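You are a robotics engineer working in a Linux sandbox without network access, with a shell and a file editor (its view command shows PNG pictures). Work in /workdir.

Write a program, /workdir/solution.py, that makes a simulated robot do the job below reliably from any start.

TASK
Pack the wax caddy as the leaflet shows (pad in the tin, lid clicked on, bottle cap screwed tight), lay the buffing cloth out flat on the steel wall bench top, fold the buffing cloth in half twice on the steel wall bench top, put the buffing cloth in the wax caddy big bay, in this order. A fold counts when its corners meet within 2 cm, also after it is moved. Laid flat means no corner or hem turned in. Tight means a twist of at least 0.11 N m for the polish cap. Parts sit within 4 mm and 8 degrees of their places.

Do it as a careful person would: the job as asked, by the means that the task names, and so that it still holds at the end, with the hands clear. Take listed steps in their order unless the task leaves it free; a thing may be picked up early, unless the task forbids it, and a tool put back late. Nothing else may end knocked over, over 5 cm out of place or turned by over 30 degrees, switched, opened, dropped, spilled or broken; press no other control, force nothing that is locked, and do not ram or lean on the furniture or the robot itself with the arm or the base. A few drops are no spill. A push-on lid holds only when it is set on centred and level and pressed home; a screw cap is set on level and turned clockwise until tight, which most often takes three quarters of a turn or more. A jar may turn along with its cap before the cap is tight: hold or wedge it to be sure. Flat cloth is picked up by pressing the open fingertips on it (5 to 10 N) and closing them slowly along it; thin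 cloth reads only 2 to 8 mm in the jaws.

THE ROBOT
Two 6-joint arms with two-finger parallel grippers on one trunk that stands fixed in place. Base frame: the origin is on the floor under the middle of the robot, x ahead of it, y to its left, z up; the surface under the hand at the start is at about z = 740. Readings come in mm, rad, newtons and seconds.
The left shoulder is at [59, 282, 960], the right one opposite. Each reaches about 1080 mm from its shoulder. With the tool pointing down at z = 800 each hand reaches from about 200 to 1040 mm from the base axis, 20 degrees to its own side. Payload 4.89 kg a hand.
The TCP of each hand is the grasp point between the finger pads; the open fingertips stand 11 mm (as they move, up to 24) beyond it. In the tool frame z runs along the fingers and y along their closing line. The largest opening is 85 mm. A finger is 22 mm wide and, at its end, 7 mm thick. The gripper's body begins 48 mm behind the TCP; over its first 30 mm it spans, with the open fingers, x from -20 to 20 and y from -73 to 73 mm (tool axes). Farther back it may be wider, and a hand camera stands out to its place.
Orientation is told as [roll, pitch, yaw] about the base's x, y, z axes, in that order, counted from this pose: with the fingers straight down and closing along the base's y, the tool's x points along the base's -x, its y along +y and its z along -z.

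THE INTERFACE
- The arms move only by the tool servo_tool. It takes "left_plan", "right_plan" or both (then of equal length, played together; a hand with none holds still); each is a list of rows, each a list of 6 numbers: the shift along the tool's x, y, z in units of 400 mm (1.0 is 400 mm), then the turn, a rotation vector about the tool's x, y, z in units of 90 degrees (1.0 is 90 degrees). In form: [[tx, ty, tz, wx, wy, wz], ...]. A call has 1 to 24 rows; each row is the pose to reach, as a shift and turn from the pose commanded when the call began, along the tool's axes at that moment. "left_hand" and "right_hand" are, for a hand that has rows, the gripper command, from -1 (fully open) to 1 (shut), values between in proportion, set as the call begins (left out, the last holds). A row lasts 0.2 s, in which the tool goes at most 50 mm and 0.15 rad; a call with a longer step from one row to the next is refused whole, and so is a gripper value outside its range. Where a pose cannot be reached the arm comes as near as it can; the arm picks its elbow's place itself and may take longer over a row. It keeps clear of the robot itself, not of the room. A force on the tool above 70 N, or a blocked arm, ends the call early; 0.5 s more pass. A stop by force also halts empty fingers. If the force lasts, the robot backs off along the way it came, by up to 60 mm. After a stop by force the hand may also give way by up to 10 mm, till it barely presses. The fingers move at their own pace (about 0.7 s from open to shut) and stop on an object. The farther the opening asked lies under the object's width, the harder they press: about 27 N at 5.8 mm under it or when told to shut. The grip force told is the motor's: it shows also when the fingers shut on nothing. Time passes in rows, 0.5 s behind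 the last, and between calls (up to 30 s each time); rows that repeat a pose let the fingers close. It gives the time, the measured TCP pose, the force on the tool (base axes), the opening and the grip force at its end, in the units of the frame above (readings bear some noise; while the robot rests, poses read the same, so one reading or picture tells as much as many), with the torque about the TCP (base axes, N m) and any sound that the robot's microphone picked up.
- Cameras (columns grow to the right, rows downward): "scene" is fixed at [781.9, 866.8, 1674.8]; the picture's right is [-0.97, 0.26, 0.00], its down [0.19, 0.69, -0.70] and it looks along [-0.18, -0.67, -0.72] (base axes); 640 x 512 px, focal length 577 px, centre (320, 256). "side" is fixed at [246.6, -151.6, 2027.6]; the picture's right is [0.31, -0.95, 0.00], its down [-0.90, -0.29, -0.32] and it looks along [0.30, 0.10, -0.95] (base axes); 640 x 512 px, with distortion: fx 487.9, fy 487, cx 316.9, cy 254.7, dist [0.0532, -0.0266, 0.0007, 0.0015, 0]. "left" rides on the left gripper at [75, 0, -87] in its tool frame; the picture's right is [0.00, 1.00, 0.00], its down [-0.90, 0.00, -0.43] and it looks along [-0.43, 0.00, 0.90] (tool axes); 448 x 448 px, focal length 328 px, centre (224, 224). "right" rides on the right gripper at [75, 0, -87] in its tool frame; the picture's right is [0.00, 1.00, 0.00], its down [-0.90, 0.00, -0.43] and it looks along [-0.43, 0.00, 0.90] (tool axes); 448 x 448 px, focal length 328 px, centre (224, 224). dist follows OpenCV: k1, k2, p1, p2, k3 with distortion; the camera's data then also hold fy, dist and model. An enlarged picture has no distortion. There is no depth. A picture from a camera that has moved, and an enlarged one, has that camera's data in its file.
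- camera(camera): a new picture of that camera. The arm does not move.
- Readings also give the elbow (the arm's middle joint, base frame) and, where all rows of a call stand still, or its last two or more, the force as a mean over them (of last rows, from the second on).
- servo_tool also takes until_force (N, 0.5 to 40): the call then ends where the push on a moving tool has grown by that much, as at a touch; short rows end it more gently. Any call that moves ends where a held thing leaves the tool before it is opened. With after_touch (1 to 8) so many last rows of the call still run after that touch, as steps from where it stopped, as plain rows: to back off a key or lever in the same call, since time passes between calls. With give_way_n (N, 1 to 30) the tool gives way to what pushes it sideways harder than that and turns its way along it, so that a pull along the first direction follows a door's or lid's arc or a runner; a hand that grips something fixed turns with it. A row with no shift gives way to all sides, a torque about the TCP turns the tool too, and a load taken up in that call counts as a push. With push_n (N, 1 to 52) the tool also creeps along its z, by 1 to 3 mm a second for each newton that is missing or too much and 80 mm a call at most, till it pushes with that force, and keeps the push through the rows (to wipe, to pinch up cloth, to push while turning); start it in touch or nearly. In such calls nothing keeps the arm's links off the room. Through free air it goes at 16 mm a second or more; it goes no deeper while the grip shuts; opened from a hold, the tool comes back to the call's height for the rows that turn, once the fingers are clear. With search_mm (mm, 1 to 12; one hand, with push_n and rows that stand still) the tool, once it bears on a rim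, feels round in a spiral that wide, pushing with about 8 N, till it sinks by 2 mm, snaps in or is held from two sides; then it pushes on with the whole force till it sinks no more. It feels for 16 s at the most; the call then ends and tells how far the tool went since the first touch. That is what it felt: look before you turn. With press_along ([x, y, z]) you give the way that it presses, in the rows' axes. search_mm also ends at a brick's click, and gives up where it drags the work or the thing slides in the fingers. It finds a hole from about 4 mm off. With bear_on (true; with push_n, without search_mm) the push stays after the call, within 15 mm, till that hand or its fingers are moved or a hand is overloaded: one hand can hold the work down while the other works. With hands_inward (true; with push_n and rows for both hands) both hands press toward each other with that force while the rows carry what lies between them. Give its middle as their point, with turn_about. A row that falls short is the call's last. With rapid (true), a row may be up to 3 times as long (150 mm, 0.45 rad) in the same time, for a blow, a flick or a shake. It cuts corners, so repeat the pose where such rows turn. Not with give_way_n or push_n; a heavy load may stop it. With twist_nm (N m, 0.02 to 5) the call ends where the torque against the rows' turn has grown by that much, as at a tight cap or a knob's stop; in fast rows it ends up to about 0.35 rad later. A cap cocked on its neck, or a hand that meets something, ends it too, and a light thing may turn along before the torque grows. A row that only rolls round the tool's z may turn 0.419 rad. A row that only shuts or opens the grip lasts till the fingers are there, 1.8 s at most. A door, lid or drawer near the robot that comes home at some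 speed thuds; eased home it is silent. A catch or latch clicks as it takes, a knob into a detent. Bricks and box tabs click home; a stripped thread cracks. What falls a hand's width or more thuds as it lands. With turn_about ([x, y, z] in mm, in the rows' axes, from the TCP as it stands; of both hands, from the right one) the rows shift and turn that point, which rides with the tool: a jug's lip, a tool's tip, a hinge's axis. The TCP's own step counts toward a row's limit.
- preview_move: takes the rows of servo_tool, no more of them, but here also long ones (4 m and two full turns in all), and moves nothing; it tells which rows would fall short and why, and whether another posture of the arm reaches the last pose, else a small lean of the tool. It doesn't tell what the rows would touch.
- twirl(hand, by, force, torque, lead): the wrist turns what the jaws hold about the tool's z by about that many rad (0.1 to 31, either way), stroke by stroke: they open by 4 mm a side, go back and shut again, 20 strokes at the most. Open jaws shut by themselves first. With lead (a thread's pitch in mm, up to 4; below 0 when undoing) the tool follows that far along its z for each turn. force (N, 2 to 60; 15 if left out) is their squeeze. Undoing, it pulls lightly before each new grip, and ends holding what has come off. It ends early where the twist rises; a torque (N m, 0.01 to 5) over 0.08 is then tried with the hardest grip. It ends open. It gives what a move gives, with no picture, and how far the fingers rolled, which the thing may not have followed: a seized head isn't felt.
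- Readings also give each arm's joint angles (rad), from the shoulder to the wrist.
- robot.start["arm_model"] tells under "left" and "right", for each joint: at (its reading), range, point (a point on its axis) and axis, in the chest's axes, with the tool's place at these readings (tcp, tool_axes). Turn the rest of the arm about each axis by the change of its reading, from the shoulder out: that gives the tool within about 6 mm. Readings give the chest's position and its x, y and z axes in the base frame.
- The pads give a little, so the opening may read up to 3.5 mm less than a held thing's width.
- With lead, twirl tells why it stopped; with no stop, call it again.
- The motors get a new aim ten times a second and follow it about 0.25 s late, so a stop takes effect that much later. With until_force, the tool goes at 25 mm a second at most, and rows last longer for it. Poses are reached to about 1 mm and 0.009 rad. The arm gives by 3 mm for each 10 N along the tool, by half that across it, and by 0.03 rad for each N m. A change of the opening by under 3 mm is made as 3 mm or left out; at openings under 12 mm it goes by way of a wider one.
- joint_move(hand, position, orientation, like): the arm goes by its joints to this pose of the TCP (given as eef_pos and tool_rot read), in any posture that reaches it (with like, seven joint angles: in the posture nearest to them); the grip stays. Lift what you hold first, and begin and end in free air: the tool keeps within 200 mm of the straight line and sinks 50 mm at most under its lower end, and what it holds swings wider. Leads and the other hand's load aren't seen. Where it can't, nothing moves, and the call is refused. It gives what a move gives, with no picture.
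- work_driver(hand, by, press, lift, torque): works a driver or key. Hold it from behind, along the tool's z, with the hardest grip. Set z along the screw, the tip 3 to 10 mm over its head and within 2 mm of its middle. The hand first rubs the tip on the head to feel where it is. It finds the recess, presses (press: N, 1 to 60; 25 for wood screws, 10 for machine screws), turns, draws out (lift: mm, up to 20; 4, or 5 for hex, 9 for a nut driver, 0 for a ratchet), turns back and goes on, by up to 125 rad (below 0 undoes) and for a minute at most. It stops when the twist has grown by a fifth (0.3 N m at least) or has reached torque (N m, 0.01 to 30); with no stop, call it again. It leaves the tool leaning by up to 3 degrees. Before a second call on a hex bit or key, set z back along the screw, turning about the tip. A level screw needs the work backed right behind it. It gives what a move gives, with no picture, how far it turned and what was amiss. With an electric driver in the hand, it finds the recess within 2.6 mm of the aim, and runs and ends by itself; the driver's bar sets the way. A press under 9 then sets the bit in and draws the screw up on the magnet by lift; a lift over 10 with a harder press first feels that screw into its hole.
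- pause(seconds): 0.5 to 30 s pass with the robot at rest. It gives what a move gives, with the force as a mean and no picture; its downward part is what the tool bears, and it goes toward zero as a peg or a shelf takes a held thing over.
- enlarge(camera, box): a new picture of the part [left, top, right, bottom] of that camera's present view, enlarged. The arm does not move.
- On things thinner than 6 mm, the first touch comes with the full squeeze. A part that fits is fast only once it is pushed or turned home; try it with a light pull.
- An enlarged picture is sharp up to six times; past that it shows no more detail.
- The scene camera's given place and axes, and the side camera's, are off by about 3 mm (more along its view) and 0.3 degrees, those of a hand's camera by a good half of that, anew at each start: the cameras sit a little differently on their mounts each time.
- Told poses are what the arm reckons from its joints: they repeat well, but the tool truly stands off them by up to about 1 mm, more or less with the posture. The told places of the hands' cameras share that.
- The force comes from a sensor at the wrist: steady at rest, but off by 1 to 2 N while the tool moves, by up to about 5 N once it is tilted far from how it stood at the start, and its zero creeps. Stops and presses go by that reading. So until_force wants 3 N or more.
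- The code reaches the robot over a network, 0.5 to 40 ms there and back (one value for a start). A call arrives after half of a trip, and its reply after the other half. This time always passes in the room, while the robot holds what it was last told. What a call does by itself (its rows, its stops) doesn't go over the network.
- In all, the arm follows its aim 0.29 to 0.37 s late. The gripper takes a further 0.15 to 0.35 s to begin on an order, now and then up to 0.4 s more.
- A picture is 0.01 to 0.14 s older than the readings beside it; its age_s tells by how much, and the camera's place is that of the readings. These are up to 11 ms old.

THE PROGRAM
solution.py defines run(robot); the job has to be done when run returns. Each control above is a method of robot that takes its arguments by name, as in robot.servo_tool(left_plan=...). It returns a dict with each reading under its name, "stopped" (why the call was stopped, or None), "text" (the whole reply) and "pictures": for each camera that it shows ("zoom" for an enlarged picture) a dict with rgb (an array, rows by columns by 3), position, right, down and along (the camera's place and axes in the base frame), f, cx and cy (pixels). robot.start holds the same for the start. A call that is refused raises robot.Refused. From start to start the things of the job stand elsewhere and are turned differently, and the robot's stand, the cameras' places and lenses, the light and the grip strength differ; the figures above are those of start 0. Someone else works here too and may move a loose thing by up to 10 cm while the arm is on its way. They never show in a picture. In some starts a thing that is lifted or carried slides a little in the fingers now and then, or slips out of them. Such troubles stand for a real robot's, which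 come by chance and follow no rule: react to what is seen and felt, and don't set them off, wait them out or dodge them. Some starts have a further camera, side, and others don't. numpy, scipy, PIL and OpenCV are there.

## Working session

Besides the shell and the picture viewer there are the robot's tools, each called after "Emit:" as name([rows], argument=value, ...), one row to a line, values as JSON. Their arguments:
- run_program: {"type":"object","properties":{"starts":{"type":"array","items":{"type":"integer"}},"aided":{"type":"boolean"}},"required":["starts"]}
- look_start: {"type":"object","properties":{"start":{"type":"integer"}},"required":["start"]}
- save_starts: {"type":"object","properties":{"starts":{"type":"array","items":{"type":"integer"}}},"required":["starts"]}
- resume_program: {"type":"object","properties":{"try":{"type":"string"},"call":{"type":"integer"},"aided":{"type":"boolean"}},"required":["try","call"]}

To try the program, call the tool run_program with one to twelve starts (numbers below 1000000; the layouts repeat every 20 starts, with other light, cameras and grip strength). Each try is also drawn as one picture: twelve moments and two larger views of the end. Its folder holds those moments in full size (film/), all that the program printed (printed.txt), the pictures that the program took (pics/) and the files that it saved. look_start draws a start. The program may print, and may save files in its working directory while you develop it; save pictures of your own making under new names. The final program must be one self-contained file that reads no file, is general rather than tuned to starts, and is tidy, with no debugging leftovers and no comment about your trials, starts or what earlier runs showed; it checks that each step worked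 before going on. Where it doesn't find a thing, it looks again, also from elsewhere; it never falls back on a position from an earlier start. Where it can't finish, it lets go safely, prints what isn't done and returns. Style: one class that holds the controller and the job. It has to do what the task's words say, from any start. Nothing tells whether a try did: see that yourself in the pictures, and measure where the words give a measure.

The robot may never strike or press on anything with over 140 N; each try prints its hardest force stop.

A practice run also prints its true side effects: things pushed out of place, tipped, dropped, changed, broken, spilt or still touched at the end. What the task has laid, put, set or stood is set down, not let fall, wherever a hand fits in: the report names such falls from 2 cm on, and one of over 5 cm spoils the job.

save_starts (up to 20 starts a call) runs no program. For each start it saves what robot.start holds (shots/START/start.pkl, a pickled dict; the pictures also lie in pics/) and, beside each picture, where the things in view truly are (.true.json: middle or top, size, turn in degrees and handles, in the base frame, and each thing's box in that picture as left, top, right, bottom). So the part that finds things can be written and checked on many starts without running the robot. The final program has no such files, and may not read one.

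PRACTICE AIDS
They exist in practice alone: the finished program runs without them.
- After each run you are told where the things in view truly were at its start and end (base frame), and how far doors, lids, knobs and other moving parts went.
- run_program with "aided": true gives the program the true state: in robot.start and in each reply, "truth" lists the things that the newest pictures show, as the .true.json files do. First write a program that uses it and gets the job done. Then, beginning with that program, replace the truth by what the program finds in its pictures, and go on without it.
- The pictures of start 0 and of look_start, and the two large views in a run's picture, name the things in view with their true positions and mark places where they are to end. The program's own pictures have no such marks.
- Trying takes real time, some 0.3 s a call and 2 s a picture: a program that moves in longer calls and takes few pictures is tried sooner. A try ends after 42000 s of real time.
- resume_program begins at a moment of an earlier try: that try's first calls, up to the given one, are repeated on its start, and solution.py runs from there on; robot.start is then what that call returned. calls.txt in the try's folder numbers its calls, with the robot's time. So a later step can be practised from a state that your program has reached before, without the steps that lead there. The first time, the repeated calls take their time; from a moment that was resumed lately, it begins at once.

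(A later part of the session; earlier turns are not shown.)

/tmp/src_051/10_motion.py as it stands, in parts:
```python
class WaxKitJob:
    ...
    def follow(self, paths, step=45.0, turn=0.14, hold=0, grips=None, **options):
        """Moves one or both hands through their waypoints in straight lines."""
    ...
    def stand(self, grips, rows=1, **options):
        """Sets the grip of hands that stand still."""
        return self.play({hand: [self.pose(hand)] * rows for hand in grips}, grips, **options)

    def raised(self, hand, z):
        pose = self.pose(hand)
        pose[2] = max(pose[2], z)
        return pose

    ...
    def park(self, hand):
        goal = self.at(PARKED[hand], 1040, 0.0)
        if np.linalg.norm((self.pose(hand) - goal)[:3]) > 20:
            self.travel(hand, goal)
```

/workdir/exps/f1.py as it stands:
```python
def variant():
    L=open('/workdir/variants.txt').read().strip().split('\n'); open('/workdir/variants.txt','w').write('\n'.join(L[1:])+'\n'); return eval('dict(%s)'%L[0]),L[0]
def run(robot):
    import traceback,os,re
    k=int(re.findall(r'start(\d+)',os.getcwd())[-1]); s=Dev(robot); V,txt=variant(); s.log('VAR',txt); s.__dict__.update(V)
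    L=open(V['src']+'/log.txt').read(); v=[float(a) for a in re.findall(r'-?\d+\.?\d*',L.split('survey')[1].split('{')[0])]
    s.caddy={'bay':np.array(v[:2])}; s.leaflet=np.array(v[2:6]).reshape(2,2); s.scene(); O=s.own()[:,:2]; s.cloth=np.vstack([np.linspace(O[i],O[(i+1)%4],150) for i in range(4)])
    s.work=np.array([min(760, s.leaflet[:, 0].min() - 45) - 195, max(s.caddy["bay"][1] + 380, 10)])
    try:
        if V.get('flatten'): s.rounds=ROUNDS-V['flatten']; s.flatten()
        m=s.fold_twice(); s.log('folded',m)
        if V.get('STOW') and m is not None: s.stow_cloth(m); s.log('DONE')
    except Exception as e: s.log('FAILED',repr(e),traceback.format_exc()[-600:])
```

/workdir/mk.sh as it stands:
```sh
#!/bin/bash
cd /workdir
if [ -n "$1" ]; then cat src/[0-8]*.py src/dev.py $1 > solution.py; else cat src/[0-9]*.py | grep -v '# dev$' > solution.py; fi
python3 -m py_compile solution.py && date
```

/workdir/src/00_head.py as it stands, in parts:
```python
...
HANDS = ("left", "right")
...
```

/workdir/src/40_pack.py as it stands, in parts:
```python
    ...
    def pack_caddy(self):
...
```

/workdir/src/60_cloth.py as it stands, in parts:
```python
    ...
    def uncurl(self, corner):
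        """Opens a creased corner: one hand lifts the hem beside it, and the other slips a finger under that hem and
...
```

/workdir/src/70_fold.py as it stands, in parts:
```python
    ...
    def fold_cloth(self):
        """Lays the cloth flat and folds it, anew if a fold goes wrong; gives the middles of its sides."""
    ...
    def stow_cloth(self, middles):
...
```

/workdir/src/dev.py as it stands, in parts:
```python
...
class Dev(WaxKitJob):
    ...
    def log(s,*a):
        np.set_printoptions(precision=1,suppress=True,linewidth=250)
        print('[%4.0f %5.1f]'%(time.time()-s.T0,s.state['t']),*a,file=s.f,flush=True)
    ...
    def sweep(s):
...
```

```bash
cd /workdir && cat mock.py mock2.py | cut -c1-260
```

```text
"""crude offline smoke test: rows are checked and followed, pictures are the start's"""
import pickle,json,sys,runpy,os,numpy as np,copy
from scipy.spatial.transform import Rotation as R
D=np.diag([-1.,1,-1])
class Robot:
    class Refused(Exception): pass
    def __init__(s,k):
        s.start=pickle.load(open(f'/workdir/shots/{k}/start.pkl','rb')); T={}
        for c in s.start['pictures']:
            for t in json.load(open(f'/workdir/shots/{k}/pics/000_{c}.true.json'))['things']: T[t['name']]=t
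        s.start['truth']=list(T.values()); s.st={k:copy.deepcopy(v) for k,v in s.start.items() if k!='pictures'}; s.n=0; s.held={}
    def out(s,**k):
        for t in s.st['truth']:
            if 'lies_open' in t and s.n>90: t['lies_open']=1
        s.n+=1; return {**copy.deepcopy(s.st),'pictures':{},**k}
    def camera(s,camera): return s.out(pictures={camera:s.start['pictures'][camera]})
    def enlarge(s,camera,box): return s.out(pictures={'zoom':s.start['pictures'][camera]})
    def width(s,h):
        for t in s.st['truth']:
            if 'tilt' in t and np.linalg.norm(np.array(t['centre'][:2])-s.st[h+'_eef_pos'][:2])<8 and s.st[h+'_eef_pos'][2]<830: s.held[h]=t; return t['size'][0]
        return 2.5
    def pause(s,seconds): s.st['t']+=seconds; return s.out()
    def servo_tool(s,**k):
        n=0
        for h in('left','right'):
            rows=k.get(h+'_plan')
            if h+'_hand' in k: assert rows and -1<=k[h+'_hand']<=1; s.st[h+'_opening']=max(s.width(h),(1-k[h+'_hand'])*42.5)
            if not rows: continue
            n=len(rows); assert 1<=n<=24
            p0=np.array(s.st[h+'_eef_pos']); R0=R.from_euler('xyz',s.st[h+'_tool_rot']).as_matrix()@D; prev=np.zeros(6); m=3 if k.get('rapid') else 1
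            for r in np.array(rows):
                a=(R.from_rotvec(prev[3:]*np.pi/2).inv()*R.from_rotvec(r[3:]*np.pi/2)).magnitude()
                assert np.linalg.norm(r[:3]-prev[:3])*400<=50*m,('step',r,prev)
                assert a<=.15*m or (a<=.419 and not np.any(r[:5])),('turn',a); prev=r
            s.st[h+'_eef_pos']=[round(float(v),1) for v in p0+R0@r[:3]*400]
            if h in s.held and s.st[h+'_opening']>s.held[h]['size'][0]+1: del s.held[h]
            if h in s.held: s.held[h]['centre'][:2]=s.st[h+'_eef_pos'][:2]
            s.st[h+'_tool_rot']=R.from_matrix(R0@R.from_rotvec(r[3:]*np.pi/2).as_matrix()@D).as_euler('xyz').tolist()
            ray=np.array(s.st[h+'_eef_pos'][:2])-[60,420 if h=='left' else -420]; sd=1 if h=='left' else -1
            s.st[h+'_joint angles'][0]=-sd*(np.arctan2(ray[1],ray[0])+sd*np.arcsin(min(1,134/np.linalg.norm(ray))))
            e=s.st[h+'_joint angles']; w=lambda a:(a+np.pi)%(2*np.pi)-np.pi; e[-1]=e[-1]+w(sd*s.st[h+'_tool_rot'][2]+e[0]-e[-1])
            if abs(e[-1])>2.96: print('joint7',h,round(e[-1],2),s.st[h+'_eef_pos'])
        s.st['t']+=n*.2+.5; return s.out()
os.makedirs('/tmp/mock',exist_ok=True); os.chdir('/tmp/mock'); os.system('rm -f log.txt')
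r=Robot(int(sys.argv[1]) if len(sys.argv)>1 else 0); runpy.run_path('/workdir/solution.py')['run'](r); print('mock ok',r.n,'calls',round(r.st['t']),'s')
"""smoke test: mock robot, vision of parts by truth, cloth pictures replayed from run 014"""
import sys,inspect,random
src=open('/workdir/mock.py').read().split("os.makedirs")[0]; exec(src)
sys.path.insert(0,'/workdir'); from off import load,TRUE
os.makedirs('/tmp/mock',exist_ok=True); os.chdir('/tmp/mock'); os.system('rm -f *')
ns=runpy.run_path('/workdir/solution.py'); J=ns['WaxKitJob']; g=J.pose.__globals__
r=Robot(0); T={t['name']:t for t in r.st['truth']}
SEQ=sys.argv[1].split(',') if len(sys.argv)>1 else ['0/a0','0/b','0/c0','0/d0','1/c1','1/c2','1/d2']; GS=['1/d2','1/f1','1/f2','1/f3']; st={'v':-1,'i':0,'g':-1}
def picture(s,hand,around=None,half=None):
    fn=[f.function for f in inspect.stack()[1:4]]
    if 'spot_cloth' in fn: st['v']+=1; st['i']=0
    if 'spot_cloth' in fn or 'view_cloth' in fn:
        st['i']+=1; return load('/workdir/runs/014_start%s_%d'%(SEQ[min(st['v'],len(SEQ)-1)],st['i']-1))
    if 'gauge' in fn: st['g']+=1; return load('/workdir/runs/014_start%s_0'%GS[min(3,st['g']//2)])
    return load('/workdir/runs/014_start0/a0_0')
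J.picture=picture
def survey(s,names):
    c=np.array(T['wax caddy']['centre'][:2]); s.caddy={k:c+v for k,v in g['CADDY'].items()}
    L=T['leaflet']; s.leaflet=np.array(L['centre'][:2])+s.turned([[-96.5,-210],[-96.5,210]],np.radians(L['yaw']+90))
    C=np.array(T['buffing cloth']['corners'])[:,:2]; s.cloth=np.vstack([np.linspace(C[i],C[(i+1)%4],150) for i in range(4)])
    for n in names: s.loose[n]=np.array(T[TRUE[n]]['centre'][:2])
J.survey=survey
def fit(s,pic,name,xy,z): s.last=1; return np.array([*xy,10.])
J.fit_circle=fit
J.find_part=lambda s,v,n,lo,hi:np.array(T[TRUE[n]]['centre'][:2])
GG={'n':0}
def gauge(s,hand,around,half):
    n=GG['n']; GG['n']+=1
    sz=np.array([(297,297),(152,152),(152,152)][min(n,2)],float); c=np.array(s.work if n<2 else s.caddy['bay'])+(3,2)
    if n==0: c=c+(30,20)
    s.fly({hand: s.detour(hand, s.eye(c, 400, yaw=-np.pi/2), 900)})
    C=c+np.array([[1,1],[-1,1],[-1,-1],[1,-1]])*sz/2; s.cloth=np.vstack([np.linspace(C[i],C[(i+1)%4],150) for i in range(4)])
    return (C+np.roll(C,-1,0))/2,sz
J.gauge=gauge
J.outermost=lambda s,p,a,w:np.array(a,float)
_sp=J.spot_cloth
J.spot_cloth=lambda s,h,a,half: _sp(s,h,a,half) if h=='left' else (None,a)
_so=r.servo_tool
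def servo(**k):
    if k.get('until_force')==3: k={a:([[v*.1 for v in row] for row in b] if a.endswith('plan') else b) for a,b in k.items()}
    o=_so(**k)
    if k.get('push_n')==48: o['right_wrist_torque']=[0,0,.2]; 
    if k.get('push_n')==30: o['text']='heard: snap'
    return o
r.servo_tool=servo
ns['run'](r); print('mock ok',r.n,'calls',round(r.st['t']),'s')
```

```bash
cd /workdir && cat > /tmp/unc.py <<'EOF'
def run(robot):
    s=Dev(robot); s.caddy={'bay':np.array([690.,-380])}; s.leaflet=np.array([[830.,-238],[850,180]]); s.work=np.array([565.,10]); s.peek=lambda *a:None
    C=s.work+np.array([[1,1],[-1,1],[-1,-1],[1,-1]])*148.5; s.cloth=np.vstack([np.linspace(C[i],C[(i+1)%4],150) for i in range(4)])
    for c in C: s.uncurl(c)
EOF
./mk.sh /tmp/unc.py && python3 mock.py 0 && grep -c . /tmp/mock/log.txt && head -16 /tmp/mock/log.txt | cut -c1-200; cat > exps/full.py <<'EOF'
ROUNDS=16
def run(robot):
    import traceback,os,re
    k=int((re.findall(r'start(\d+)',os.getcwd()) or [0])[-1]); s=Dev(robot); s.log('VAR')
    try:
        try: s.pack_caddy(); s.log('PACKED')
        except Exception as e:
            s.log('FAILED PACK',repr(e),traceback.format_exc()[-600:]); s.stand({h:85 for h in HANDS}); s.follow({h:[s.raised(h,900)] for h in HANDS}); s.sweep()
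        s.stow_cloth(s.fold_cloth()); s.log('DONE')
    except Exception as e: s.log('FAILED',repr(e),traceback.format_exc()[-600:])
    for h in HANDS: s.park(h)
EOF
./mk.sh exps/full.py && python3 mock2.py; grep -A12 FAILED /tmp/mock/log.txt | head -30; grep -E "VIEW|HOIST|HAUL|UNCURL|FLING|DONE" /tmp/mock/log.txt | cut -c1-100; ./mk.sh exps/f1.py
```

```text
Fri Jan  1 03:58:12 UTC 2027
mock ok 86 calls 110 s
48
[   0   1.5] spots {'right': (array([574., 146.]), 90)}
[   0   6.5] shut | r [573.5, 146.5, 767.0] F[0.0, 0.0, 0.0] o2.5 g0.0  
[   0   7.6] trial | r [573.5, 146.5, 787.0] F[0.0, 0.0, 0.0] o2.5 g0.0  
[   0  12.9] strip 6 | l [599.3, 190.1, 822.1] F[0.0, 0.0, 0.0] o70.0 g0.0 | r [561.5, 130.2, 812.5] F[0.0, 0.0, 0.0] o2.5 g0.0  
[   0  14.0] strip 6 | l [599.3, 162.1, 784.1] F[0.0, 0.0, 0.0] o70.0 g0.0 | r [561.5, 130.2, 812.5] F[0.0, 0.0, 0.0] o2.5 g0.0  
[   0  15.5] strip 6 | l [599.3, 126.1, 784.1] F[0.0, 0.0, 0.0] o70.0 g0.0 | r [561.5, 130.2, 812.5] F[0.0, 0.0, 0.0] o2.5 g0.0  
[   0  16.6] strip 36 | l [613.9, 135.3, 779.8] F[0.0, 0.0, 0.0] o44.00000000000001 g0.0 | r [561.5, 130.2, 807.5] F[0.0, 0.0, 0.0] o2.5 g0.0  
[   0  17.7] strip 52 | l [625.5, 146.8, 769.2] F[0.0, 0.0, 0.0] o12.0 g0.0 | r [561.5, 133.0, 791.8] F[0.0, 0.0, 0.0] o2.5 g0.0  
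[   0  18.6] strip 66 | l [639.5, 148.1, 766.6] F[0.0, 0.0, 0.0] o5.000000000000001 g0.0 | r [561.5, 137.7, 782.3] F[0.0, 0.0, 0.0] o2.5 g0.0  
[   0  19.9] strip 92 | l [665.5, 148.1, 766.6] F[0.0, 0.0, 0.0] o5.000000000000001 g0.0 | r [561.5, 140.3, 777.2] F[0.0, 0.0, 0.0] o2.5 g0.0  
[   0  20.6] strip 92 | l [665.5, 149.7, 764.7] F[0.0, 0.0, 0.0] o2.5 g0.0 | r [561.5, 140.3, 777.2] F[0.0, 0.0, 0.0] o2.5 g0.0  
[   0  22.3] strip 135 | l [708.5, 147.8, 767.0] F[0.0, 0.0, 0.0] o5.999999999999997 g0.0 | r [561.5, 140.3, 777.2] F[0.0, 0.0, 0.0] o2.5 g0.0  
[   0  28.4] spots {'right': (array([556., 146.]), 90)}
[   0  32.8] shut | r [556.5, 146.5, 767.0] F[0.0, 0.0, 0.0] o2.5 g0.0  
[   0  33.9] trial | r [556.5, 146.5, 787.0] F[0.0, 0.0, 0.0] o2.5 g0.0  
[   0  39.2] strip 6 | l [530.7, 190.1, 822.1] F[0.0, 0.0, 0.0] o70.0 g0.0 | r [568.5, 130.2, 812.5] F[0.0, 0.0, 0.0] o2.5 g0.0  
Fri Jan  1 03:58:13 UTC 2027
joint7 right 3.01 [600.6, -29.6, 823.9]
joint7 right 3.28 [619.4, -32.0, 774.3]
joint7 right 3.28 [619.4, -32.0, 774.3]
joint7 right 3.25 [619.4, -54.0, 870.3]
mock ok 297 calls 459 s
[   1 251.5] VIEW p33 0.306 1 804.0 0.5T3 4.3 5.1 8.1T1 9.1 [[843, 354, 741], [905, 299, 758], [734,
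[   2 251.5] HOIST [779.8 388.8] 0.5
[   2 278.2] VIEW p38 0.385 1 804.0 0.3 0.7 2.6 5.6 9.3 [[843, 354, 741], [905, 299, 758], [734, 218
[   3 295.1] FLING
[   3 311.5] VIEW p43 0.789 1 804.0 0.8 1.1 2.4 5.8 6.6 [[843, 354, 741], [905, 299, 758], [734, 218
[   3 311.5] HAUL
[   3 325.3] VIEW p48 0.837 1 804.0 0.4 0.7 1.3 5.0 7.0 [[843, 354, 741], [905, 299, 758], [734, 218
[   3 325.3] HAUL
[   3 339.3] VIEW p53 0.568 1 804.0 1.1 1.4 7.2 7.9 [[843, 354, 741], [905, 299, 758], [734, 218, 74
[   4 379.2] VIEW p58 0.924 1 804.0 0.8 1.3 1.4 2.0 [[843, 354, 741], [905, 299, 758], [734, 218, 74
[   4 379.2] HAUL
[   4 385.7] VIEW p63 0.984 1 804.0 0.8 1.4 1.8 2.1 [[843, 354, 741], [905, 299, 758], [734, 218, 74
[   5 454.8] DONE
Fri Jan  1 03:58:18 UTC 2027
```

```bash
cd /workdir && cat variants.txt && ls src exps && wc -l src/*.py
```

```text
src='/workdir/runs/046_start85',flatten=5,STOW=1,PEEK=True
exps:
base.py
base2.py
body_base.py
body_base2.py
body_f.py
body_f1.py
body_flap.py
body_heel.py
body_hook.py
body_trace.py
body_z2.py
cloth.py
f.py
f1.py
flap.py
fold2_carry.py
fold2_regrip.py
full.py
head.py
head2.py
heel.py
hook.py
near.py
pack_aided.py
pv.py
square.py
tamp.py
trace.py
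v2.py
z2.py
zlay.py

src:
00_head.py
10_motion.py
20_camera.py
30_scene.py
40_pack.py
50_outline.py
60_cloth.py
70_fold.py
90_main.py
dev.py
   62 src/00_head.py
  189 src/10_motion.py
   81 src/20_camera.py
  157 src/30_scene.py
  286 src/40_pack.py
  138 src/50_outline.py
  288 src/60_cloth.py
  167 src/70_fold.py
   29 src/90_main.py
   83 src/dev.py
 1480 total
```

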